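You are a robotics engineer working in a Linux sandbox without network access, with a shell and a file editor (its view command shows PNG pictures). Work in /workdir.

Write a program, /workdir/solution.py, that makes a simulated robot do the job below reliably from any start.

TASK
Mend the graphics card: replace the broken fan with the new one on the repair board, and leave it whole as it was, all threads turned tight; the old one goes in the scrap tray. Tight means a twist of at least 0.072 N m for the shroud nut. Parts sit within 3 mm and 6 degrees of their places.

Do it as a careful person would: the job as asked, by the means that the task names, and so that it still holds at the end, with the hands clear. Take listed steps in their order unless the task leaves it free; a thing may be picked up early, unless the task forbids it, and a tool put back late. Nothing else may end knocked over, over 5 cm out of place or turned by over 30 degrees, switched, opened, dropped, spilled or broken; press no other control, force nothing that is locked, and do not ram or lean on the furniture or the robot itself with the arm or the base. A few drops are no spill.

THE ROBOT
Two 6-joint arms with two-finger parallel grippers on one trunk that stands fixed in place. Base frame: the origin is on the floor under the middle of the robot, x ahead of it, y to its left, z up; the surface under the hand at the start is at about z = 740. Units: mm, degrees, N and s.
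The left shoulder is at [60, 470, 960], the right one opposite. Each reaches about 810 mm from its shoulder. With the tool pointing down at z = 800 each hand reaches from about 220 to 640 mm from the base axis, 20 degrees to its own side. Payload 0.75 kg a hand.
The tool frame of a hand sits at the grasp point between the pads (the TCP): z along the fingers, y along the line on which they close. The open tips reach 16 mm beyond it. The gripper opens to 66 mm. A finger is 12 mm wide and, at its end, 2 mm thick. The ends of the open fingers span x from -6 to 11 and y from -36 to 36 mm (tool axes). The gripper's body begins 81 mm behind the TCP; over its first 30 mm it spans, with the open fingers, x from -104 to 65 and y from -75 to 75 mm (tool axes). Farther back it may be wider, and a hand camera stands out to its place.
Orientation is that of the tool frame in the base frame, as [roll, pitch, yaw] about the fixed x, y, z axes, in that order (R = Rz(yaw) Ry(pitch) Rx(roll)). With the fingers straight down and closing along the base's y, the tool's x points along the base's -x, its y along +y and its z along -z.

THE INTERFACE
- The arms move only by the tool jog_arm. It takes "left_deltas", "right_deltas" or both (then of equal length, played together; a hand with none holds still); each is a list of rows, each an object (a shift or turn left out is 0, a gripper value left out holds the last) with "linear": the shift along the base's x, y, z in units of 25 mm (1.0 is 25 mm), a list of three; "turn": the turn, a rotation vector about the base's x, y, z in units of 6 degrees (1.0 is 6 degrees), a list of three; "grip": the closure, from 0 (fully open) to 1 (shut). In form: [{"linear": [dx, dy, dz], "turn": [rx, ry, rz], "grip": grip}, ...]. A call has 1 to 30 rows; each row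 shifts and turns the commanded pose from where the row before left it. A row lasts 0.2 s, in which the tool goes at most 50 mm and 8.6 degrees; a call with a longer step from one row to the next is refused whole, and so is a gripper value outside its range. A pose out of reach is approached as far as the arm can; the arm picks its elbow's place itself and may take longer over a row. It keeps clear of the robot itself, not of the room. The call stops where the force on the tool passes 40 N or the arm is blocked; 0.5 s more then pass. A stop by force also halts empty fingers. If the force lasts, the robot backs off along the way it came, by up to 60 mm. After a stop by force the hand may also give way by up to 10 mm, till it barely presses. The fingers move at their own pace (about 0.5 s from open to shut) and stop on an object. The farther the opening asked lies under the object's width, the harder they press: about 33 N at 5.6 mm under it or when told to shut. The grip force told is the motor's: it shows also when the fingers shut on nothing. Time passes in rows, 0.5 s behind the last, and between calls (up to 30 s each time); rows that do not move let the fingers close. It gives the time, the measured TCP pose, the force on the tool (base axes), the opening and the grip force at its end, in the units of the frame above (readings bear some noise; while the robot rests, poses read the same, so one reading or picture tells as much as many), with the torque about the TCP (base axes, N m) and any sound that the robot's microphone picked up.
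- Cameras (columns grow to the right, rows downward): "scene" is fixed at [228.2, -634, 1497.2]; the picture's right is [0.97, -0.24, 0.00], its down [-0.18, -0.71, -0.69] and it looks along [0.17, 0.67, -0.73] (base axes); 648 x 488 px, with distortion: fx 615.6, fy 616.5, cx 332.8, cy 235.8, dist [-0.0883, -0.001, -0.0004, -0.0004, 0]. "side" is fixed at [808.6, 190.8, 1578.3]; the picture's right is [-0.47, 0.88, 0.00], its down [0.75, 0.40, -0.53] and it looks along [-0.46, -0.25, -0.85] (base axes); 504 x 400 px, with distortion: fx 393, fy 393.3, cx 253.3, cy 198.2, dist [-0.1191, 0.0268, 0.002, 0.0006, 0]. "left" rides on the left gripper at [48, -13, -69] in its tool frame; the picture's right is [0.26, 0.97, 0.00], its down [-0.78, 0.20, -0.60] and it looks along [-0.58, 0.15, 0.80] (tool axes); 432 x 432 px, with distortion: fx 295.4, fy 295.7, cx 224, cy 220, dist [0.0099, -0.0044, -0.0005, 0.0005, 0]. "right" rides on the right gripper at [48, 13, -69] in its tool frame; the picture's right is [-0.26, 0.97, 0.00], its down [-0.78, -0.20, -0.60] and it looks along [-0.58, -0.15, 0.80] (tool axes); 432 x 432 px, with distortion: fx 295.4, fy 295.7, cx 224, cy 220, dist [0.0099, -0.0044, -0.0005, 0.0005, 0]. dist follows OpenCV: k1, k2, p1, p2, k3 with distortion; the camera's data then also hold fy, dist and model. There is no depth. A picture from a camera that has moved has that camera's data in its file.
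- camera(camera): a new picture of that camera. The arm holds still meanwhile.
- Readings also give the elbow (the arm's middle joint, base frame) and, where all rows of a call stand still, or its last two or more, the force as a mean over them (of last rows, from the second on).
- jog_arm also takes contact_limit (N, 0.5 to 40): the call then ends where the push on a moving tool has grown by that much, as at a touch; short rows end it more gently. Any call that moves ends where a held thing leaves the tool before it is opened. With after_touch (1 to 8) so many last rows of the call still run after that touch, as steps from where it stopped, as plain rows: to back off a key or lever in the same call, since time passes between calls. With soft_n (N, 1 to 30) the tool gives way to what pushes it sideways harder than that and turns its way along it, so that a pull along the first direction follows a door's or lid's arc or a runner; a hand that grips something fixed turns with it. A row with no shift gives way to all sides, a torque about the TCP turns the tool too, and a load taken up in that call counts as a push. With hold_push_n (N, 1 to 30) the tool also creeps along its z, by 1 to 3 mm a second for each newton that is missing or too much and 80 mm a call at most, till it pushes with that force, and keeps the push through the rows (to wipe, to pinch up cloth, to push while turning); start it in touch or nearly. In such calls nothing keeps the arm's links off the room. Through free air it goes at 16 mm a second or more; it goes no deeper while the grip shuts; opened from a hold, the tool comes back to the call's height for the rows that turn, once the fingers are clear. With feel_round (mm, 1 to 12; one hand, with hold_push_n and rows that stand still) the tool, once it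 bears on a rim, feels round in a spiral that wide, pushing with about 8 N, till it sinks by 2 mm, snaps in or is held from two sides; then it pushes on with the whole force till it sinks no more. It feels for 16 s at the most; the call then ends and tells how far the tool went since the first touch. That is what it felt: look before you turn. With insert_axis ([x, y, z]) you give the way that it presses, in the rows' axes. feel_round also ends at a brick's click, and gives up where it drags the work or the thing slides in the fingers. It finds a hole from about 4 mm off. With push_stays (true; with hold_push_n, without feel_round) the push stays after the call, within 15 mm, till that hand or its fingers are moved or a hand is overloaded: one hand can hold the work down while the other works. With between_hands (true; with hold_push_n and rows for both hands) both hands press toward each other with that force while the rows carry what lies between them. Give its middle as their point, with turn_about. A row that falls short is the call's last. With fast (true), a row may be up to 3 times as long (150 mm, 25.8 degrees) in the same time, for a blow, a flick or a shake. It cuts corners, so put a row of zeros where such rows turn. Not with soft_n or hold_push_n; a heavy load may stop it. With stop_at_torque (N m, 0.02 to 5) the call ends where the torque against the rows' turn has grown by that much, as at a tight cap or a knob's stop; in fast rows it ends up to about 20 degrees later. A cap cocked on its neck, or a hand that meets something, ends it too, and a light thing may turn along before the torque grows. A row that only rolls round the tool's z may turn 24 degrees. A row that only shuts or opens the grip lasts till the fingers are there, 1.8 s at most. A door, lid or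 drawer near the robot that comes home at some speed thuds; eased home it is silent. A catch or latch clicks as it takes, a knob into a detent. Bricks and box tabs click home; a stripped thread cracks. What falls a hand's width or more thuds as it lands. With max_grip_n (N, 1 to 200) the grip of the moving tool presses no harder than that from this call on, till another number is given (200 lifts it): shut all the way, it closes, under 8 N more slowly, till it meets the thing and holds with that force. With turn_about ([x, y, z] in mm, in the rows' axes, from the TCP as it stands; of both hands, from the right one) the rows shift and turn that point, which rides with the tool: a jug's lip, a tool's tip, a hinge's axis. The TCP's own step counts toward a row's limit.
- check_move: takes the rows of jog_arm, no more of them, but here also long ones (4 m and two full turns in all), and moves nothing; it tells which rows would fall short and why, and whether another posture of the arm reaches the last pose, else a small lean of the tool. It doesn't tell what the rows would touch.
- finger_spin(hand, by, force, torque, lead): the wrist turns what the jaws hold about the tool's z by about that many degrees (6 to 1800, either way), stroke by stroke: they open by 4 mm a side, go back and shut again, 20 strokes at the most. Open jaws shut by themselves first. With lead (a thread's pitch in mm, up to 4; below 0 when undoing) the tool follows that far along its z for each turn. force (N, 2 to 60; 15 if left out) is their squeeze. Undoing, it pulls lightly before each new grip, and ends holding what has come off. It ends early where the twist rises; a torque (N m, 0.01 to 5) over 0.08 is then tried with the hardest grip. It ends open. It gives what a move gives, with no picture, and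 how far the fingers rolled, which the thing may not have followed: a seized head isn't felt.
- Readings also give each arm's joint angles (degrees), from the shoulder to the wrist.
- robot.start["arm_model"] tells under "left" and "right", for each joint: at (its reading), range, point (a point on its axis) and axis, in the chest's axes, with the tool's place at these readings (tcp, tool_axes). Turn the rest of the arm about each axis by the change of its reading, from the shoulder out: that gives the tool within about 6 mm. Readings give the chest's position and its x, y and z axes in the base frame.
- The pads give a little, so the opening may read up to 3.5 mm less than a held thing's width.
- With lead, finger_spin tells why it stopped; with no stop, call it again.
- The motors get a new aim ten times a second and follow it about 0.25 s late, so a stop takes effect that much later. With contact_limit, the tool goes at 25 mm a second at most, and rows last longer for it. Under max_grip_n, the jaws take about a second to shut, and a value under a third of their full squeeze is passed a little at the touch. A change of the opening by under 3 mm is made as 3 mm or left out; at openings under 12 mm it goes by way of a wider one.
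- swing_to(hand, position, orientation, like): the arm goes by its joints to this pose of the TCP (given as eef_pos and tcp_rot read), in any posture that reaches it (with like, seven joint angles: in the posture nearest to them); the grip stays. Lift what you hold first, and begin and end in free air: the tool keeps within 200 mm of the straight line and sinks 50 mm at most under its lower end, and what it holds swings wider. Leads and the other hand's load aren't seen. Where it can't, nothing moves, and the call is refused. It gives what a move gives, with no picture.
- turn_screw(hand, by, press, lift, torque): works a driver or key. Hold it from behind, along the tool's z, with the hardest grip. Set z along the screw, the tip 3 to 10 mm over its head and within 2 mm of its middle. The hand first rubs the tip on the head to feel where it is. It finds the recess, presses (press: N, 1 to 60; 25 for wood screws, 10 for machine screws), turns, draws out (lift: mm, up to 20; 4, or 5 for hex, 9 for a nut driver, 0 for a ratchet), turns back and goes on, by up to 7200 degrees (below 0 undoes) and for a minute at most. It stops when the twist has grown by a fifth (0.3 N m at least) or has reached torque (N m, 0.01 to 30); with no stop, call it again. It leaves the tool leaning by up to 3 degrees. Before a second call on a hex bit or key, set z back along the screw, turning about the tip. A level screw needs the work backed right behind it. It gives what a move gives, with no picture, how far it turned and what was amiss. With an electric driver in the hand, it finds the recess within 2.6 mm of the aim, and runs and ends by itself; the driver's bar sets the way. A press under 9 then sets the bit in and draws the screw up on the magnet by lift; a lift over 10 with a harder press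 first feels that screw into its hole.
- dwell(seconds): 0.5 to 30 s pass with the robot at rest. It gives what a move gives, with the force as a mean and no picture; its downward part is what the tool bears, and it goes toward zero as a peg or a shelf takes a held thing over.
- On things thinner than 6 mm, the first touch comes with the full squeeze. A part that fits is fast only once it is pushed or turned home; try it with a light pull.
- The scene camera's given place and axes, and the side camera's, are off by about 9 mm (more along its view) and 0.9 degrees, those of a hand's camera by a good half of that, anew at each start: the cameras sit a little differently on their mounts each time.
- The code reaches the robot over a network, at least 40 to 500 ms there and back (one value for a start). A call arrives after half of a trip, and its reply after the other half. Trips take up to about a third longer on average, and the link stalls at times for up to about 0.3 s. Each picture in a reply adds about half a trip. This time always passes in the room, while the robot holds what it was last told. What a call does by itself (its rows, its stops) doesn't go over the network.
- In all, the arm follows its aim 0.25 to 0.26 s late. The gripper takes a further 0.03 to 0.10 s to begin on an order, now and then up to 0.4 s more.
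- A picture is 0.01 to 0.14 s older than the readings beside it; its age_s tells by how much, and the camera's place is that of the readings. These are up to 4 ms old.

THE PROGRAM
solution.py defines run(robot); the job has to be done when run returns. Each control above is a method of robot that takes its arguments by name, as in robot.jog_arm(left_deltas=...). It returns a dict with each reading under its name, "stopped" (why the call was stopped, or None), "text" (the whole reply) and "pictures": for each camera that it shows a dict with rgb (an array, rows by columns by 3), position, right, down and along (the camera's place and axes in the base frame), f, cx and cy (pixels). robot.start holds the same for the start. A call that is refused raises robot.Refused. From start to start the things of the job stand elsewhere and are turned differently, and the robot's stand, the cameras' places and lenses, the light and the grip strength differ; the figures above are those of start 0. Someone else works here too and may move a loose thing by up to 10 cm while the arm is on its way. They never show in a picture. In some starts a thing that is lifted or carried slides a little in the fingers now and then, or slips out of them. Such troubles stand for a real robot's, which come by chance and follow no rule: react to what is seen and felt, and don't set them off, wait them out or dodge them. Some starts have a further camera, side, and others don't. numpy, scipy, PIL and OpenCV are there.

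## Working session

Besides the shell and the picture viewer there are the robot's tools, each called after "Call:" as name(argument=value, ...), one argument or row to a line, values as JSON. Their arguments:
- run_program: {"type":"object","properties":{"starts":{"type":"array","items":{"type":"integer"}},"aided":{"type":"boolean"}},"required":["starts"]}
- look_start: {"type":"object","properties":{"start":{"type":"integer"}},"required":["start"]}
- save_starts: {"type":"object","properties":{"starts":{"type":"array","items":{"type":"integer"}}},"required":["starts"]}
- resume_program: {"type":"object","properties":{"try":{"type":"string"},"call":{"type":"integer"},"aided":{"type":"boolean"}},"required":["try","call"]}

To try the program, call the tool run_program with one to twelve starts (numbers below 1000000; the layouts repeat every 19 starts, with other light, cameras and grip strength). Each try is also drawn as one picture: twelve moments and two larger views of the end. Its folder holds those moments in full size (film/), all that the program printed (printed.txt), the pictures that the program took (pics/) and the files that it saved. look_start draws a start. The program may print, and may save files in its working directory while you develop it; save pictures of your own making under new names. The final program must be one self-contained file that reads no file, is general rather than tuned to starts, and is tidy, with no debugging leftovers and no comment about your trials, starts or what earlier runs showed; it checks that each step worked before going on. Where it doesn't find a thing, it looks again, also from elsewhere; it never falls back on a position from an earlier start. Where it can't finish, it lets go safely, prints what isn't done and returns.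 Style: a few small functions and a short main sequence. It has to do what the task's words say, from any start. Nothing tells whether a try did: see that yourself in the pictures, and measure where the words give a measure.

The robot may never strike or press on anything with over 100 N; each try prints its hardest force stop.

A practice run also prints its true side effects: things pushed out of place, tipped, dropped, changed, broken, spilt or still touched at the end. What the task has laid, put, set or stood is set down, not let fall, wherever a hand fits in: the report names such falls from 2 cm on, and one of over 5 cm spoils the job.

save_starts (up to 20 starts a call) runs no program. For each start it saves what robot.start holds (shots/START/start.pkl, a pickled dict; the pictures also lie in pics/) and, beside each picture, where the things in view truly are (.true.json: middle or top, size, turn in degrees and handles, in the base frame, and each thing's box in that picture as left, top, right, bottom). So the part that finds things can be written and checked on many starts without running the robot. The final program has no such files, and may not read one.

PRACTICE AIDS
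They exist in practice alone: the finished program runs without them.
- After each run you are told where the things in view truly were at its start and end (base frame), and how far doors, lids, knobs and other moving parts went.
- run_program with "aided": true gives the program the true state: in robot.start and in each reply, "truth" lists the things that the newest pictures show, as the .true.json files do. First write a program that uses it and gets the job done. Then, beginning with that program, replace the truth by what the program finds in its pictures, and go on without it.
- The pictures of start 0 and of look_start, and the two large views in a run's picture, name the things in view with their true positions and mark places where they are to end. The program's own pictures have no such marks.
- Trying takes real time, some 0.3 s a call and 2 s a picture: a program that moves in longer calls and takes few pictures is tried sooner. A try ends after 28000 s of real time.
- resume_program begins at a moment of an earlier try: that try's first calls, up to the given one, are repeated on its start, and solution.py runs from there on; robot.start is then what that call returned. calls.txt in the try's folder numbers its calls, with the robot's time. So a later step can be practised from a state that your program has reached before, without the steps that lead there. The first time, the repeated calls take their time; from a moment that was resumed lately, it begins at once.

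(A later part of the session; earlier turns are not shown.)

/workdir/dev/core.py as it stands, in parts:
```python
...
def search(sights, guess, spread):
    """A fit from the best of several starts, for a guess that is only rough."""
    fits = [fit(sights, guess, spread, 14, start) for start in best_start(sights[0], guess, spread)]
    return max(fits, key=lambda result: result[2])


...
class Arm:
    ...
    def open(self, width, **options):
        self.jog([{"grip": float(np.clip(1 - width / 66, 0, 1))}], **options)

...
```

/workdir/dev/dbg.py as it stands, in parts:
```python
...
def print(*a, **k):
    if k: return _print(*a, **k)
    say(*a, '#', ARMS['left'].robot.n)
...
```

Call:
run_program(
  starts=[231,235,236,237,238,239,240,241,242,243,244,245],
  aided=true,
)

```text
start 231: the program ran to its end; ended at 978 s after 633 calls; force stops 0; side effects: none; picture: runs/044_start231/film.png
truly, at the start (base frame, mm): fan shroud middle [443.0, -28.0, 783.0], turned -90.0 degrees; fan middle [371.0, 229.0, 754.0], turned -86.0 degrees; fan middle [443.0, -59.0, 780.0], turned -90.0 degrees; shroud nut middle [443.0, 41.0, 799.0], turned -90.0 degrees; shroud nut middle [443.0, -97.0, 799.0], turned -90.0 degrees; broken fan middle [443.0, 3.0, 780.0], turned -90.0 degrees; scrap tray top [503.0, -263.0, 752.0], turned -90.0 degrees; graphics card middle [439.0, -27.0, 777.0], turned -90.0 degrees; repair board middle [463.0, -28.0, 752.0], turned -90.0 degrees; scrap tray middle [503.0, -263.0, 760.0], turned -90.0 degrees
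truly, at the end (base frame, mm): fan shroud middle [444.0, -27.0, 783.0], turned -90.0 degrees; fan middle [443.0, 2.0, 780.0], turned -90.0 degrees; fan middle [444.0, -59.0, 780.0], turned -90.0 degrees; shroud nut middle [443.0, 41.0, 799.0], turned 160.0 degrees; shroud nut middle [443.0, -97.0, 799.0], turned -126.0 degrees; broken fan middle [504.0, -259.0, 758.0], turned -90.0 degrees; scrap tray top [503.0, -263.0, 752.0], turned -90.0 degrees; scrap tray middle [503.0, -263.0, 760.0], turned -90.0 degrees; graphics card middle [439.0, -27.0, 777.0], turned -90.0 degrees; repair board middle [463.0, -28.0, 752.0], turned -90.0 degrees; yellow plug middle [612.0, -727.0, 745.0], turned -90.0 degrees

start 235: the program ran to its end; ended at 1177 s after 727 calls; force stops 0; side effects: none; picture: runs/044_start235/film.png
truly, at the start (base frame, mm): fan shroud middle [393.0, 72.0, 783.0], turned -90.0 degrees; fan middle [348.0, 295.0, 754.0], turned -71.0 degrees; fan middle [393.0, 41.0, 780.0], turned -90.0 degrees; shroud nut middle [393.0, 141.0, 799.0], turned -90.0 degrees; shroud nut middle [393.0, 3.0, 799.0], turned -90.0 degrees; broken fan middle [393.0, 103.0, 780.0], turned -90.0 degrees; scrap tray top [453.0, -163.0, 752.0], turned -90.0 degrees; graphics card middle [389.0, 73.0, 777.0], turned -90.0 degrees; scrap tray middle [453.0, -163.0, 760.0], turned -90.0 degrees; repair board middle [413.0, 72.0, 752.0], turned -90.0 degrees; graphics card leaflet middle [723.0, 119.0, 873.0], turned -78.0 degrees
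truly, at the end (base frame, mm): fan shroud middle [392.0, 72.0, 783.0], turned -90.0 degrees; fan middle [392.0, 103.0, 780.0], turned -90.0 degrees; fan middle [392.0, 42.0, 780.0], turned -90.0 degrees; shroud nut middle [393.0, 142.0, 799.0], turned 144.0 degrees; shroud nut middle [393.0, 4.0, 799.0], turned 155.0 degrees; broken fan middle [456.0, -160.0, 758.0], turned -90.0 degrees; scrap tray top [453.0, -163.0, 752.0], turned -90.0 degrees; scrap tray middle [453.0, -163.0, 760.0], turned -90.0 degrees; graphics card middle [389.0, 74.0, 777.0], turned -90.0 degrees; repair board middle [413.0, 72.0, 752.0], turned -90.0 degrees; yellow plug middle [562.0, -627.0, 745.0], turned -90.0 degrees; graphics card leaflet middle [723.0, 119.0, 873.0], turned -78.0 degrees
the shroud is not where it was # 399
the right nut is not tight # 680

start 236: the program ran to its end; ended at 1013 s after 617 calls; force stops 0; side effects: none; picture: runs/044_start236/film.png
truly, at the start (base frame, mm): fan shroud middle [343.0, -128.0, 783.0], turned -90.0 degrees; fan middle [292.0, 160.0, 754.0], turned -15.0 degrees; fan middle [343.0, -159.0, 780.0], turned -90.0 degrees; shroud nut middle [343.0, -59.0, 799.0], turned -90.0 degrees; shroud nut middle [343.0, -197.0, 799.0], turned -90.0 degrees; broken fan middle [343.0, -97.0, 780.0], turned -90.0 degrees; scrap tray top [403.0, -363.0, 752.0], turned -90.0 degrees; scrap tray middle [403.0, -363.0, 760.0], turned -90.0 degrees; graphics card middle [339.0, -127.0, 777.0], turned -90.0 degrees; repair board middle [363.0, -128.0, 752.0], turned -90.0 degrees; graphics card leaflet middle [683.0, -17.0, 873.0], turned -90.0 degrees
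truly, at the end (base frame, mm): fan shroud middle [342.0, -129.0, 783.0], turned -90.0 degrees; fan middle [342.0, -98.0, 780.0], turned 0.0 degrees; fan middle [342.0, -160.0, 780.0], turned -90.0 degrees; shroud nut middle [342.0, -60.0, 799.0], turned -109.0 degrees; shroud nut middle [342.0, -198.0, 799.0], turned -117.0 degrees; broken fan middle [401.0, -363.0, 758.0], turned -90.0 degrees; scrap tray top [403.0, -363.0, 752.0], turned -90.0 degrees; scrap tray middle [403.0, -363.0, 760.0], turned -90.0 degrees; graphics card middle [338.0, -128.0, 777.0], turned -90.0 degrees; repair board middle [363.0, -128.0, 752.0], turned -90.0 degrees; graphics card leaflet middle [683.0, -17.0, 873.0], turned -90.0 degrees; yellow plug middle [512.0, -827.0, 745.0], turned -90.0 degrees

start 237: the program ran to its end; ended at 1106 s after 745 calls; force stops 0; side effects: none; picture: runs/044_start237/film.png
truly, at the start (base frame, mm): fan shroud middle [343.0, 22.0, 783.0], turned -90.0 degrees; fan middle [365.0, 238.0, 754.0], turned -73.0 degrees; fan middle [343.0, -9.0, 780.0], turned -90.0 degrees; shroud nut middle [343.0, 91.0, 799.0], turned -90.0 degrees; shroud nut middle [343.0, -47.0, 799.0], turned -90.0 degrees; broken fan middle [343.0, 53.0, 780.0], turned -90.0 degrees; scrap tray top [403.0, -213.0, 752.0], turned -90.0 degrees; scrap tray middle [403.0, -213.0, 760.0], turned -90.0 degrees; graphics card middle [339.0, 23.0, 777.0], turned -90.0 degrees; repair board middle [363.0, 22.0, 752.0], turned -90.0 degrees; graphics card leaflet middle [687.0, 28.0, 873.0], turned -81.0 degrees
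truly, at the end (base frame, mm): fan shroud middle [343.0, 22.0, 783.0], turned -90.0 degrees; fan middle [344.0, 52.0, 780.0], turned -90.0 degrees; fan middle [343.0, -10.0, 780.0], turned -90.0 degrees; shroud nut middle [343.0, 90.0, 799.0], turned -176.0 degrees; shroud nut middle [343.0, -48.0, 799.0], turned -113.0 degrees; broken fan middle [404.0, -212.0, 758.0], turned -89.0 degrees; scrap tray top [403.0, -213.0, 752.0], turned -90.0 degrees; scrap tray middle [403.0, -213.0, 760.0], turned -90.0 degrees; graphics card middle [339.0, 22.0, 777.0], turned -90.0 degrees; repair board middle [363.0, 22.0, 752.0], turned -90.0 degrees; yellow plug middle [512.0, -677.0, 745.0], turned -90.0 degrees
the left nut does not find its thread # 474

start 238: the program ran to its end; ended at 944 s after 622 calls; force stops 0; side effects: none; picture: runs/044_start238/film.png
truly, at the start (base frame, mm): fan shroud middle [393.0, 22.0, 783.0], turned -90.0 degrees; fan middle [453.0, 255.0, 754.0], turned -89.0 degrees; fan middle [393.0, -9.0, 780.0], turned -90.0 degrees; shroud nut middle [393.0, 91.0, 799.0], turned -90.0 degrees; shroud nut middle [393.0, -47.0, 799.0], turned -90.0 degrees; broken fan middle [393.0, 53.0, 780.0], turned -90.0 degrees; scrap tray top [453.0, -213.0, 752.0], turned -90.0 degrees; graphics card middle [389.0, 23.0, 777.0], turned -90.0 degrees; scrap tray middle [453.0, -213.0, 760.0], turned -90.0 degrees; repair board middle [413.0, 22.0, 752.0], turned -90.0 degrees
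truly, at the end (base frame, mm): fan shroud middle [394.0, 22.0, 783.0], turned -90.0 degrees; fan middle [393.0, 52.0, 780.0], turned -90.0 degrees; fan middle [393.0, -9.0, 780.0], turned -90.0 degrees; shroud nut middle [393.0, 91.0, 799.0], turned 164.0 degrees; shroud nut middle [393.0, -47.0, 799.0], turned -118.0 degrees; broken fan middle [453.0, -212.0, 758.0], turned -90.0 degrees; scrap tray top [453.0, -213.0, 752.0], turned -90.0 degrees; scrap tray middle [453.0, -213.0, 760.0], turned -90.0 degrees; graphics card middle [389.0, 23.0, 777.0], turned -90.0 degrees; repair board middle [413.0, 22.0, 752.0], turned -90.0 degrees; graphics card leaflet middle [739.0, -71.0, 873.0], turned -90.0 degrees; yellow plug middle [562.0, -677.0, 745.0], turned -90.0 degrees

start 239: the program ran to its end; ended at 1001 s after 618 calls; force stops 0; side effects: none; picture: runs/044_start239/film.png
truly, at the start (base frame, mm): fan shroud middle [293.0, -28.0, 783.0], turned -90.0 degrees; fan middle [336.0, 174.0, 754.0], turned -84.0 degrees; fan middle [293.0, -59.0, 780.0], turned -90.0 degrees; shroud nut middle [293.0, 41.0, 799.0], turned -90.0 degrees; shroud nut middle [293.0, -97.0, 799.0], turned -90.0 degrees; broken fan middle [293.0, 3.0, 780.0], turned -90.0 degrees; scrap tray top [353.0, -263.0, 752.0], turned -90.0 degrees; scrap tray middle [353.0, -263.0, 760.0], turned -90.0 degrees; graphics card middle [289.0, -27.0, 777.0], turned -90.0 degrees; graphics card leaflet middle [613.0, -99.0, 873.0], turned -85.0 degrees; repair board middle [313.0, -28.0, 752.0], turned -90.0 degrees
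truly, at the end (base frame, mm): fan shroud middle [294.0, -26.0, 783.0], turned -90.0 degrees; fan middle [294.0, 3.0, 780.0], turned -90.0 degrees; fan middle [294.0, -58.0, 780.0], turned -90.0 degrees; shroud nut middle [294.0, 42.0, 799.0], turned 178.0 degrees; shroud nut middle [293.0, -96.0, 799.0], turned -110.0 degrees; broken fan middle [357.0, -261.0, 758.0], turned -90.0 degrees; scrap tray top [353.0, -262.0, 752.0], turned -90.0 degrees; scrap tray middle [353.0, -262.0, 760.0], turned -90.0 degrees; graphics card middle [289.0, -26.0, 777.0], turned -90.0 degrees; repair board middle [313.0, -27.0, 752.0], turned -90.0 degrees; graphics card leaflet middle [613.0, -99.0, 873.0], turned -85.0 degrees; yellow plug middle [462.0, -727.0, 745.0], turned -90.0 degrees
the shroud is not where it was # 264

start 240: the program ran to its end; ended at 1003 s after 644 calls; force stops 0; side effects: none; picture: runs/044_start240/film.png
truly, at the start (base frame, mm): fan shroud middle [393.0, -28.0, 783.0], turned -90.0 degrees; fan middle [330.0, 203.0, 754.0], turned 46.0 degrees; fan middle [393.0, -59.0, 780.0], turned -90.0 degrees; shroud nut middle [393.0, 41.0, 799.0], turned -90.0 degrees; shroud nut middle [393.0, -97.0, 799.0], turned -90.0 degrees; broken fan middle [393.0, 3.0, 780.0], turned -90.0 degrees; scrap tray top [453.0, -263.0, 752.0], turned -90.0 degrees; graphics card middle [389.0, -27.0, 777.0], turned -90.0 degrees; scrap tray middle [453.0, -263.0, 760.0], turned -90.0 degrees; repair board middle [413.0, -28.0, 752.0], turned -90.0 degrees
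truly, at the end (base frame, mm): fan shroud middle [394.0, -27.0, 783.0], turned -90.0 degrees; fan middle [394.0, 3.0, 780.0], turned 90.0 degrees; fan middle [394.0, -59.0, 780.0], turned -90.0 degrees; shroud nut middle [394.0, 41.0, 799.0], turned -176.0 degrees; shroud nut middle [393.0, -97.0, 799.0], turned -110.0 degrees; broken fan middle [455.0, -259.0, 758.0], turned -90.0 degrees; scrap tray top [453.0, -262.0, 752.0], turned -90.0 degrees; scrap tray middle [453.0, -262.0, 760.0], turned -90.0 degrees; graphics card middle [389.0, -27.0, 777.0], turned -90.0 degrees; repair board middle [413.0, -27.0, 752.0], turned -90.0 degrees; yellow plug middle [563.0, -727.0, 745.0], turned -90.0 degrees; graphics card leaflet middle [725.0, 27.0, 873.0], turned -86.0 degrees

start 241: the program ran to its end; ended at 1043 s after 615 calls; force stops 0; side effects: none; picture: runs/044_start241/film.png
truly, at the start (base frame, mm): fan shroud middle [393.0, -78.0, 783.0], turned -90.0 degrees; fan middle [460.0, 139.0, 754.0], turned 105.0 degrees; fan middle [393.0, -109.0, 780.0], turned -90.0 degrees; shroud nut middle [393.0, -9.0, 799.0], turned -90.0 degrees; shroud nut middle [393.0, -147.0, 799.0], turned -90.0 degrees; broken fan middle [393.0, -47.0, 780.0], turned -90.0 degrees; scrap tray top [453.0, -313.0, 752.0], turned -90.0 degrees; graphics card middle [389.0, -77.0, 777.0], turned -90.0 degrees; repair board middle [413.0, -78.0, 752.0], turned -90.0 degrees; scrap tray middle [453.0, -313.0, 760.0], turned -90.0 degrees; graphics card leaflet middle [741.0, -128.0, 873.0], turned -95.0 degrees
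truly, at the end (base frame, mm): fan shroud middle [393.0, -78.0, 783.0], turned -90.0 degrees; fan middle [394.0, -48.0, 780.0], turned 90.0 degrees; fan middle [393.0, -110.0, 780.0], turned -90.0 degrees; shroud nut middle [393.0, -9.0, 799.0], turned -118.0 degrees; shroud nut middle [393.0, -147.0, 799.0], turned -91.0 degrees; broken fan middle [453.0, -313.0, 758.0], turned -90.0 degrees; scrap tray top [453.0, -313.0, 752.0], turned -90.0 degrees; scrap tray middle [453.0, -313.0, 760.0], turned -90.0 degrees; graphics card middle [389.0, -77.0, 777.0], turned -90.0 degrees; repair board middle [413.0, -78.0, 752.0], turned -90.0 degrees; yellow plug middle [562.0, -777.0, 745.0], turned -90.0 degrees

start 242: the program ran to its end; ended at 979 s after 605 calls; force stops 0; side effects: none; picture: runs/044_start242/film.png
truly, at the start (base frame, mm): fan shroud middle [393.0, 22.0, 783.0], turned -90.0 degrees; fan middle [312.0, 219.0, 754.0], turned -142.0 degrees; fan middle [393.0, -9.0, 780.0], turned -90.0 degrees; shroud nut middle [393.0, 91.0, 799.0], turned -90.0 degrees; shroud nut middle [393.0, -47.0, 799.0], turned -90.0 degrees; broken fan middle [393.0, 53.0, 780.0], turned -90.0 degrees; scrap tray top [453.0, -213.0, 752.0], turned -90.0 degrees; graphics card middle [389.0, 23.0, 777.0], turned -90.0 degrees; scrap tray middle [453.0, -213.0, 760.0], turned -90.0 degrees; repair board middle [413.0, 22.0, 752.0], turned -90.0 degrees; graphics card leaflet middle [711.0, 21.0, 873.0], turned -87.0 degrees
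truly, at the end (base frame, mm): fan shroud middle [394.0, 23.0, 783.0], turned -90.0 degrees; fan middle [393.0, 53.0, 780.0], turned -180.0 degrees; fan middle [394.0, -9.0, 780.0], turned -90.0 degrees; shroud nut middle [393.0, 91.0, 799.0], turned 143.0 degrees; shroud nut middle [393.0, -47.0, 799.0], turned -107.0 degrees; broken fan middle [455.0, -212.0, 758.0], turned -90.0 degrees; scrap tray top [453.0, -213.0, 752.0], turned -90.0 degrees; scrap tray middle [453.0, -213.0, 760.0], turned -90.0 degrees; graphics card middle [389.0, 23.0, 777.0], turned -90.0 degrees; repair board middle [413.0, 22.0, 752.0], turned -90.0 degrees; yellow plug middle [563.0, -677.0, 745.0], turned -90.0 degrees

start 243: the program ran to its end; ended at 966 s after 604 calls; force stops 0; side effects: none; picture: runs/044_start243/film.png
truly, at the start (base frame, mm): fan shroud middle [343.0, 22.0, 783.0], turned -90.0 degrees; fan middle [379.0, 263.0, 754.0], turned -80.0 degrees; fan middle [343.0, -9.0, 780.0], turned -90.0 degrees; shroud nut middle [343.0, 91.0, 799.0], turned -90.0 degrees; shroud nut middle [343.0, -47.0, 799.0], turned -90.0 degrees; broken fan middle [343.0, 53.0, 780.0], turned -90.0 degrees; scrap tray top [403.0, -213.0, 752.0], turned -90.0 degrees; graphics card middle [339.0, 23.0, 777.0], turned -90.0 degrees; scrap tray middle [403.0, -213.0, 760.0], turned -90.0 degrees; repair board middle [363.0, 22.0, 752.0], turned -90.0 degrees
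truly, at the end (base frame, mm): fan shroud middle [343.0, 21.0, 783.0], turned -90.0 degrees; fan middle [343.0, 52.0, 780.0], turned -90.0 degrees; fan middle [343.0, -9.0, 780.0], turned -90.0 degrees; shroud nut middle [343.0, 90.0, 799.0], turned -174.0 degrees; shroud nut middle [343.0, -48.0, 799.0], turned -112.0 degrees; broken fan middle [404.0, -211.0, 758.0], turned -90.0 degrees; scrap tray top [403.0, -213.0, 752.0], turned -90.0 degrees; scrap tray middle [403.0, -213.0, 760.0], turned -90.0 degrees; graphics card leaflet middle [651.0, 148.0, 873.0], turned -85.0 degrees; graphics card middle [339.0, 22.0, 777.0], turned -90.0 degrees; repair board middle [363.0, 22.0, 752.0], turned -90.0 degrees

start 244: the program ran to its end; ended at 1288 s after 625 calls; force stops 0; side effects: none; picture: runs/044_start244/film.png
truly, at the start (base frame, mm): fan shroud middle [393.0, -28.0, 783.0], turned -90.0 degrees; fan middle [324.0, 187.0, 754.0], turned -175.0 degrees; fan middle [393.0, -59.0, 780.0], turned -90.0 degrees; shroud nut middle [393.0, 41.0, 799.0], turned -90.0 degrees; shroud nut middle [393.0, -97.0, 799.0], turned -90.0 degrees; broken fan middle [393.0, 3.0, 780.0], turned -90.0 degrees; scrap tray top [453.0, -263.0, 752.0], turned -90.0 degrees; scrap tray middle [453.0, -263.0, 760.0], turned -90.0 degrees; graphics card middle [389.0, -27.0, 777.0], turned -90.0 degrees; repair board middle [413.0, -28.0, 752.0], turned -90.0 degrees; graphics card leaflet middle [717.0, -15.0, 873.0], turned -87.0 degrees
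truly, at the end (base frame, mm): fan shroud middle [393.0, -27.0, 783.0], turned -90.0 degrees; fan middle [393.0, 3.0, 780.0], turned 180.0 degrees; fan middle [393.0, -59.0, 780.0], turned -90.0 degrees; shroud nut middle [393.0, 41.0, 799.0], turned 171.0 degrees; shroud nut middle [393.0, -97.0, 799.0], turned -106.0 degrees; broken fan middle [456.0, -262.0, 758.0], turned -90.0 degrees; scrap tray top [453.0, -263.0, 752.0], turned -90.0 degrees; scrap tray middle [453.0, -263.0, 760.0], turned -90.0 degrees; graphics card middle [389.0, -27.0, 777.0], turned -90.0 degrees; repair board middle [413.0, -28.0, 752.0], turned -90.0 degrees; yellow plug middle [562.0, -727.0, 745.0], turned -90.0 degrees
the shroud is not where it was # 262

start 245: the program ran to its end; ended at 1206 s after 729 calls; force stops 0; side effects: none; picture: runs/044_start245/film.png
truly, at the start (base frame, mm): fan shroud middle [343.0, 22.0, 783.0], turned -90.0 degrees; fan middle [297.0, 249.0, 754.0], turned 96.0 degrees; fan middle [343.0, -9.0, 780.0], turned -90.0 degrees; shroud nut middle [343.0, 91.0, 799.0], turned -90.0 degrees; shroud nut middle [343.0, -47.0, 799.0], turned -90.0 degrees; broken fan middle [343.0, 53.0, 780.0], turned -90.0 degrees; scrap tray top [403.0, -213.0, 752.0], turned -90.0 degrees; graphics card middle [339.0, 23.0, 777.0], turned -90.0 degrees; scrap tray middle [403.0, -213.0, 760.0], turned -90.0 degrees; repair board middle [363.0, 22.0, 752.0], turned -90.0 degrees; graphics card leaflet middle [650.0, -80.0, 873.0], turned -87.0 degrees
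truly, at the end (base frame, mm): fan shroud middle [344.0, 21.0, 783.0], turned -90.0 degrees; fan middle [344.0, 52.0, 780.0], turned 90.0 degrees; fan middle [344.0, -9.0, 780.0], turned -90.0 degrees; shroud nut middle [343.0, 91.0, 799.0], turned 127.0 degrees; shroud nut middle [343.0, -47.0, 799.0], turned -119.0 degrees; broken fan middle [401.0, -214.0, 758.0], turned -90.0 degrees; scrap tray top [403.0, -213.0, 752.0], turned -90.0 degrees; scrap tray middle [403.0, -213.0, 760.0], turned -90.0 degrees; graphics card middle [339.0, 23.0, 777.0], turned -90.0 degrees; graphics card leaflet middle [650.0, -80.0, 873.0], turned -87.0 degrees; repair board middle [363.0, 22.0, 752.0], turned -90.0 degrees; yellow plug middle [512.0, -677.0, 745.0], turned -90.0 degrees
the left nut hangs on its thread # 123
the new fan is not where it was # 388
```

```bash
cd /workdir/runs; for r in 239 244; do echo == $r; grep -B8 -A2 "is not where it was" 044_start$r/log.txt | cut -c1-190; done; echo == 235; grep -B3 -A8 "is not tight" 044_start235/log.txt | cut -c1-200; echo == 237; grep -B70 "does not find" 044_start237/log.txt | grep -E "pressed|held" | cut -c1-175 | awk 'NR<8 || NR%3==0'
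```

```text
== 239
  locate right # 250 True 114 0.75 1 jump [-0.15 -0.46 -0.02  0.01  0.03 -0.1 ]
  held  shroud # 255 1.00 by [ 0.04  0.   -0.    0.03 -0.12 -0.02] [(431, -38, 796, -90, 0)]
  locate right # 255 False 0 0.00 7 jump [0. 0. 0. 0. 0. 0.]
  held  shroud # 259 1.00 by [ 0.    0.07 -0.01 -0.   -0.04 -0.01] [(430, -36, 765, -90, 0)]
  locate right # 259 False 0 0.00 7 jump [0. 0. 0. 0. 0. 0.]
pressed right # 260 load [134.67 -10.32  -0.59  -0.     0.09   0.03] roll -37.3 w 57.4 z 765.4 F [-5.9, -7.1, 8.0] -0.05 [(428, -37, 755, -90, 0)]
  locate right # 264 False 0 0.00 7 jump [0. 0. 0. 0. 0. 0.]
  refit shroud # 264 0.54 by [ 1.88  0.21  1.62 -0.18  4.    0.21] at [136.56 -10.11   1.02] [(431, -35, 754, -90, 0)]
the shroud is not where it was # 264
  refit shroud # 270 1.00 by [ 0.39  0.4   0.65 -0.29 -0.36  0.21] at [138.39  -7.6    0.65] [(431, -35, 754, -90, 0)]
  refit shroud # 270 0.51 by [ 0.59 -1.46  0.89  0.05 -0.05  0.78] at [138.58 -69.47   0.89] [(431, -35, 754, -90, 0)]
== 244
  locate right # 248 True 103 0.76 1 jump [-0.45 -0.61  0.4   0.01  0.05 -0.07]
  held  shroud # 253 1.00 by [ 0.02 -0.07  0.1   0.02 -0.16  0.07] [(299, -29, 794, -90, 0)]
  locate right # 253 True 53 0.82 1 jump [-0.23  0.04 -0.02 -0.05  0.01  0.09]
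  held  shroud # 257 1.00 by [ 0.08  0.2  -0.16  0.07 -0.05 -0.01] [(298, -31, 761, -90, 0)]
  locate right # 257 False 20 1.00 1 jump [0. 0. 0. 0. 0. 0.]
pressed right # 258 load [-93.47   1.29  -0.21   0.26  -0.22   0.14] roll -26.1 w 57.3 z 766.6 F [-6.3, -12.0, 7.1] 0.03 [(300, -27, 755, -90, 0)]
  locate right # 262 True 52 0.90 1 jump [ 0.6   0.28  0.03  0.01 -0.01  0.03]
  refit shroud # 262 0.57 by [ 0.99  0.34  0.49 -0.4   3.31 -0.05] at [-92.48   1.63   0.28] [(301, -25, 754, -90, 0)]
the shroud is not where it was # 262
  refit shroud # 268 1.00 by [-0.15 -0.56 -0.03 -0.23 -0.55 -0.03] at [-90.15   3.44  -0.03] [(301, -25, 754, -90, 0)]
  refit shroud # 268 0.49 by [-0.27 -1.47  0.22  0.08 -0.08 -0.01] at [-90.27 -58.47   0.22] [(301, -25, 754, -90, 0)]
== 235
  # 673 jog_arm {'stop_at_torque': 0.08000000000000002} ['stopped in row 26 (left hand): the torque grew by the amount asked; the commanded pose is now the measured one']
rolled left # 673 tool [ -0.1  -69.58  58.82] roll 85.1 w 12.9 z 808.3 F [4.9, -5.3, 4.6] -0.16 [(393, 142, 799, 144, 0), (393, 4, 800, 174, 0)]
rolled left # 676 tool [ -0.17 -69.27  59.25] roll 113.4 w 13.3 z 808.7 F [0.3, -0.6, 0.8] 0.05 [(394, 142, 799, 144, 0), (393, 4, 801, 146, 0)]
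the right nut is not tight # 680
  locate left # 686 True 71 0.91 1 jump [-0.52  0.16 -0.8   0.07  0.08  0.08]
  locate left # 690 True 71 0.91 1 jump [ 0.02 -0.03 -1.22  0.1   0.08 -0.03]
rolled left # 699 tool [ -0.3  -68.6   67.84] roll 132.5 w 14.5 z 819.3 F [0.8, -1.5, 0.0] 0.02 [(393, 142, 799, 144, 0), (393, 4, 800, -149, 0)]
rolled left # 708 tool [  0.31 -68.55  64.27] roll 132.6 w 14.5 z 815.8 F [-6.3, 9.7, -0.3] 0.02 [(393, 142, 799, 144, 0), (393, 4, 799, -85, 0)]
  # 719 jog_arm {'stop_at_torque': 0.08000000000000002} ['stopped in row 14 (left hand): the torque grew by the amount asked; the commanded pose is now the measured one']
rolled left # 719 tool [ -0.45 -68.19  64.84] roll -42.4 w 14.5 z 816.5 F [-0.4, -0.4, 1.1] -0.08 [(393, 142, 799, 144, 0), (393, 4, 799, 155, 0)]
  # 722 jog_arm {'stop_at_torque': 0.1} ['stopped in row 3 (left hand): the torque grew by the amount asked; the commanded pose is now the measured one']
rolled left # 722 tool [ -0.26 -68.39  64.83] roll -41.9 w 14.5 z 816.5 F [2.6, -4.8, -0.8] -0.11 [(393, 142, 799, 144, 0), (393, 4, 799, 155, 0)]
== 237
  held  left nut # 399 0.57 by [ 0.22 -0.44  0.41  0.06 -0.03 -0.  ] [(350, 145, 758, -172, 0), (344, -105, 758, -107, 0)]
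  held  left nut # 402 0.49 by [-0.13 -0.3   0.77 -1.47 -0.04  0.  ] [(352, 143, 793, -172, 1), (344, -105, 758, -107, 0)]
  held  left nut # 407 0.59 by [ 0.12  0.14 -0.08  0.16  0.03  0.  ] [(343, 89, 819, -172, 1), (344, -105, 758, -107, 0)]
  held  left nut # 410 0.41 by [-0.22  0.21  0.15  0.63  0.07  0.  ] [(346, 90, 812, -171, 1), (344, -105, 758, -107, 0)]
pressed left # 414 load [ 3.52 68.65 47.43 -0.05 -0.33  0.09] roll 34.7 w 14.2 z 815.8 F [2.5, -1.9, 11.6] -0.01 [(346, 90, 806, -171, 1), (344, -105, 758, -107, 0)]
  held  left nut # 416 0.39 by [-0.06  0.08 -0.05  0.54  0.16  0.  ] [(346, 90, 806, -171, 1), (344, -105, 758, -107, 0)]
  held  left nut # 419 0.46 by [ 0.1   0.09 -0.04  0.18 -0.05 -0.  ] [(344, 90, 812, -171, 0), (344, -105, 758, -107, 0)]
  held  left nut # 424 0.34 by [-0.1   0.13 -0.04  1.   -0.07 -0.  ] [(345, 89, 806, -171, 1), (344, -105, 758, -107, 0)]
  held  left nut # 428 0.42 by [-0.14  0.46 -0.05  2.54  0.09  0.  ] [(345, 88, 806, -170, 2), (344, -105, 758, -107, 0)]
  held  left nut # 432 0.42 by [ 0.19  0.25  0.18  0.97 -0.03 -0.  ] [(346, 88, 807, -170, 1), (344, -105, 758, -107, 0)]
  held  left nut # 436 0.39 by [-0.23 -0.   -0.32  1.05  0.08  0.  ] [(345, 88, 806, -170, 0), (344, -105, 758, -107, 0)]
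  held  left nut # 440 0.26 by [-0.05 -0.05  0.15  0.27  0.06  0.  ] [(345, 87, 806, -170, 0), (344, -105, 758, -107, 0)]
  held  left nut # 444 0.28 by [0.04 0.16 0.07 1.29 0.09 0.  ] [(346, 87, 806, -169, 1), (344, -105, 758, -107, 0)]
  held  left nut # 448 0.44 by [0.14 0.41 0.62 1.35 0.07 0.  ] [(346, 89, 806, -169, 1), (344, -105, 758, -107, 0)]
  held  left nut # 452 0.29 by [0.12 0.42 0.47 0.62 0.03 0.  ] [(347, 86, 806, -169, 1), (344, -105, 758, -107, 0)]
  held  left nut # 456 0.33 by [0.03 0.25 0.06 1.23 0.16 0.  ] [(348, 88, 806, -169, 1), (344, -105, 758, -107, 0)]
  held  left nut # 460 0.46 by [-0.1   0.44  0.23  1.78  0.25  0.01] [(346, 90, 806, -169, 1), (344, -105, 758, -107, 0)]
  held  left nut # 464 0.28 by [ 0.3  -3.36  2.06  0.58  0.06  0.  ] [(349, 86, 805, -169, 1), (344, -105, 758, -107, 0)]
  held  left nut # 468 0.37 by [ 0.03 -0.02  0.06  0.27  0.2   0.  ] [(347, 89, 806, -169, 1), (344, -105, 758, -107, 0)]
pressed left # 471 load [ 4.45 64.97 52.34 -0.19 -0.54 -0.12] roll 40.6 w 14.4 z 820.2 F [5.5, -8.2, -4.0] -0.05 [(348, 87, 811, -169, 0), (344, -105, 758, -107, 0)]
  held  left nut # 474 0.53 by [ 0.08 -0.01 -0.02 -0.03  0.02 -0.  ] [(347, 88, 814, -169, 1), (344, -105, 758, -107, 0)]
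```

```bash
cd /workdir/runs; grep -B70 "does not find" 044_start237/log.txt | grep -E "pressed" | cut -c1-150 | head -22; echo; grep -B12 "is not tight" 044_start235/log.txt | grep rolled | cut -c1-170; python3 - <<'EOF'
import glob,re,numpy as np
Z=[];D=[];Zall=[]
for f in sorted(glob.glob('/workdir/runs/03[3789]*/log.txt')+glob.glob('/workdir/runs/04[34]*/log.txt')):
    step=0; z={8:[],9:[]}; d={8:0,9:0}
    for l in open(f):
        if l.startswith('STEP'): step=int(l.split()[1])
        if l.startswith('rolled') and step in z: z[step].append(float(re.search(r'tool \[(.*?)\]',l).group(1).split()[2]))
        if l.startswith('pressed') and step in z and float(re.search(r'(?:load|tool) \[(.*?)\]',l).group(1).split()[2])>35: d[step]+=1
    for s in z:
        if z[s]: Z.append(z[s][-1]); D.append(d[s]//2); Zall+=z[s]
print(np.sort(Z).round(1)[:25]); print(np.percentile(Zall,[0,.5,1,5,50,95,100])); print(np.bincount(D))
EOF
```

```text
pressed left # 414 load [ 3.52 68.65 47.43 -0.05 -0.33  0.09] roll 34.7 w 14.2 z 815.8 F [2.5, -1.9, 11.6] -0.01 [(346, 90, 806, -171, 1), (344, -105,
pressed left # 422 load [ 1.6  67.73 47.36 -0.34 -0.42  0.19] roll 34.9 w 14.2 z 815.8 F [-2.8, 4.5, 12.8] 0.04 [(345, 89, 807, -171, 1), (344, -105, 
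pressed left # 425 load [ 0.4  67.98 48.13 -0.16 -0.14  0.04] roll 35.1 w 14.2 z 816.2 F [-0.2, 0.7, -1.9] -0.03 [(344, 90, 807, -171, 1), (344, -105,
pressed left # 426 load [ 1.88 66.9  47.68 -0.47 -0.44 -0.14] roll 35.2 w 14.2 z 815.8 F [-0.4, 1.1, 15.0] -0.04 [(345, 88, 806, -171, 2), (344, -105,
pressed left # 429 load [ 1.83 66.49 47.89  0.01 -0.34  0.05] roll 36.4 w 14.2 z 816.4 F [5.5, -8.4, -2.7] -0.05 [(345, 88, 807, -170, 1), (344, -105,
pressed left # 430 load [ 2.89 66.39 47.26 -0.28 -0.44  0.27] roll 36.4 w 14.4 z 815.8 F [0.9, 1.0, 8.0] -0.05 [(346, 88, 806, -170, 1), (344, -105, 7
pressed left # 433 load [ 1.97 66.94 48.   -0.06 -0.2   0.09] roll 37.3 w 14.4 z 816.2 F [5.1, -9.2, -4.2] -0.02 [(345, 89, 807, -170, 0), (344, -105,
pressed left # 434 load [ 2.3  66.46 47.59 -0.26 -0.2   0.  ] roll 37.6 w 14.4 z 815.8 F [2.3, -3.4, 10.7] -0.02 [(345, 88, 806, -170, 1), (344, -105,
pressed left # 437 load [ 0.36 67.44 48.    0.32 -0.31  0.04] roll 37.6 w 14.4 z 816.7 F [4.9, -8.0, -3.3] -0.09 [(344, 89, 807, -170, 0), (344, -105,
pressed left # 438 load [ 1.19 65.41 47.07 -0.29 -0.41 -0.02] roll 38.0 w 14.4 z 815.8 F [0.9, 0.0, 9.0] 0.01 [(345, 87, 806, -170, 0), (344, -105, 75
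pressed left # 441 load [ 1.38 66.48 47.49 -0.07 -0.3  -0.11] roll 38.1 w 14.4 z 816.3 F [3.4, -5.3, -3.0] 0.03 [(345, 88, 807, -170, 1), (344, -105, 
pressed left # 442 load [ 2.25 65.72 46.88 -0.27 -0.4   0.01] roll 38.1 w 14.4 z 815.7 F [-2.6, 4.3, 8.0] -0.01 [(346, 88, 806, -169, 1), (344, -105, 
pressed left # 445 load [ 0.84 67.65 47.36  0.03 -0.11  0.11] roll 38.0 w 14.4 z 816.1 F [5.8, -8.2, -3.1] 0.05 [(344, 90, 807, -169, 1), (344, -105, 
pressed left # 446 load [ 2.12 66.53 47.01 -0.38 -0.41  0.06] roll 38.2 w 14.4 z 815.8 F [1.9, -2.9, 7.2] 0.02 [(346, 89, 807, -169, 1), (344, -105, 7
pressed left # 449 load [ 2.09 65.12 47.7  -0.16 -0.14 -0.2 ] roll 39.4 w 14.4 z 815.9 F [6.2, -8.3, -3.7] -0.01 [(346, 87, 807, -170, 1), (344, -105,
pressed left # 450 load [ 3.25 64.45 47.35 -0.45 -0.44 -0.05] roll 39.3 w 14.4 z 815.6 F [3.6, -3.9, 7.7] -0.04 [(347, 86, 806, -169, 1), (344, -105, 
pressed left # 453 load [ 2.91 66.46 47.7  -0.15 -0.14 -0.04] roll 39.4 w 14.4 z 815.8 F [5.6, -8.8, -2.3] 0.0 [(347, 88, 807, -169, 1), (344, -105, 7
pressed left # 454 load [ 3.94 65.76 47.37 -0.46 -0.34 -0.1 ] roll 39.6 w 14.4 z 815.5 F [0.6, -1.7, 11.9] -0.04 [(348, 88, 806, -169, 1), (344, -105,
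pressed left # 457 load [ 1.03 68.97 47.9  -0.25 -0.16  0.07] roll 39.4 w 14.4 z 815.9 F [7.2, -7.7, -2.3] -0.01 [(344, 91, 807, -169, 1), (344, -105,
pressed left # 458 load [ 2.32 68.11 47.24 -0.33 -0.57  0.23] roll 39.0 w 14.4 z 815.3 F [1.2, -1.7, 6.6] -0.03 [(346, 90, 806, -169, 1), (344, -105, 
pressed left # 461 load [ 3.87 65.53 48.11 -0.08 -0.31  0.06] roll 40.6 w 14.4 z 815.9 F [5.6, -7.6, -1.9] -0.06 [(348, 87, 807, -169, 1), (344, -105,
pressed left # 462 load [ 5.32 64.01 46.25 -0.57 -0.71  0.15] roll 40.6 w 14.4 z 814.1 F [3.0, -3.9, 3.4] -0.03 [(349, 86, 805, -169, 1), (344, -105, 

rolled left # 640 tool [  0.84 -69.21  67.13] roll 132.7 w 14.5 z 816.6 F [6.8, -10.3, 5.5] 0.02 [(393, 141, 799, 144, 0), (393, 3, 803, -133, 0)]
rolled left # 647 tool [  0.75 -69.22  65.85] roll 132.8 w 14.5 z 815.3 F [6.7, -12.0, 5.5] 0.03 [(393, 141, 799, 144, 0), (393, 3, 802, -71, 0)]
rolled left # 654 tool [  1.07 -69.04  63.66] roll 132.7 w 14.5 z 813.2 F [5.0, -6.6, 5.0] -0.02 [(393, 142, 799, 144, 0), (393, 4, 802, -8, 0)]
rolled left # 665 tool [  1.11 -69.04  65.21] roll 132.9 w 14.5 z 814.7 F [2.8, -3.4, 2.4] 0.01 [(393, 142, 799, 144, 0), (393, 4, 801, 55, 0)]
rolled left # 673 tool [ -0.1  -69.58  58.82] roll 85.1 w 12.9 z 808.3 F [4.9, -5.3, 4.6] -0.16 [(393, 142, 799, 144, 0), (393, 4, 800, 174, 0)]
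rolled left # 676 tool [ -0.17 -69.27  59.25] roll 113.4 w 13.3 z 808.7 F [0.3, -0.6, 0.8] 0.05 [(394, 142, 799, 144, 0), (393, 4, 801, 146, 0)]
[60.9 61.1 61.1 61.4 61.5 61.6 61.7 61.9 61.9 61.9 62.  62.  62.1 62.1
 62.2 62.2 62.2 62.2 62.2 62.2 62.2 62.2 62.2 62.2 62.3]
[58.82    61.02855 61.4106  62.1665  64.265   66.7535  68.47   ]
[  0 109  12   5   1   4   1   1   2   0   1   0   0   0   1   0   0   1
   0   0   0   0   0   0   0   0   0   0   1]
```

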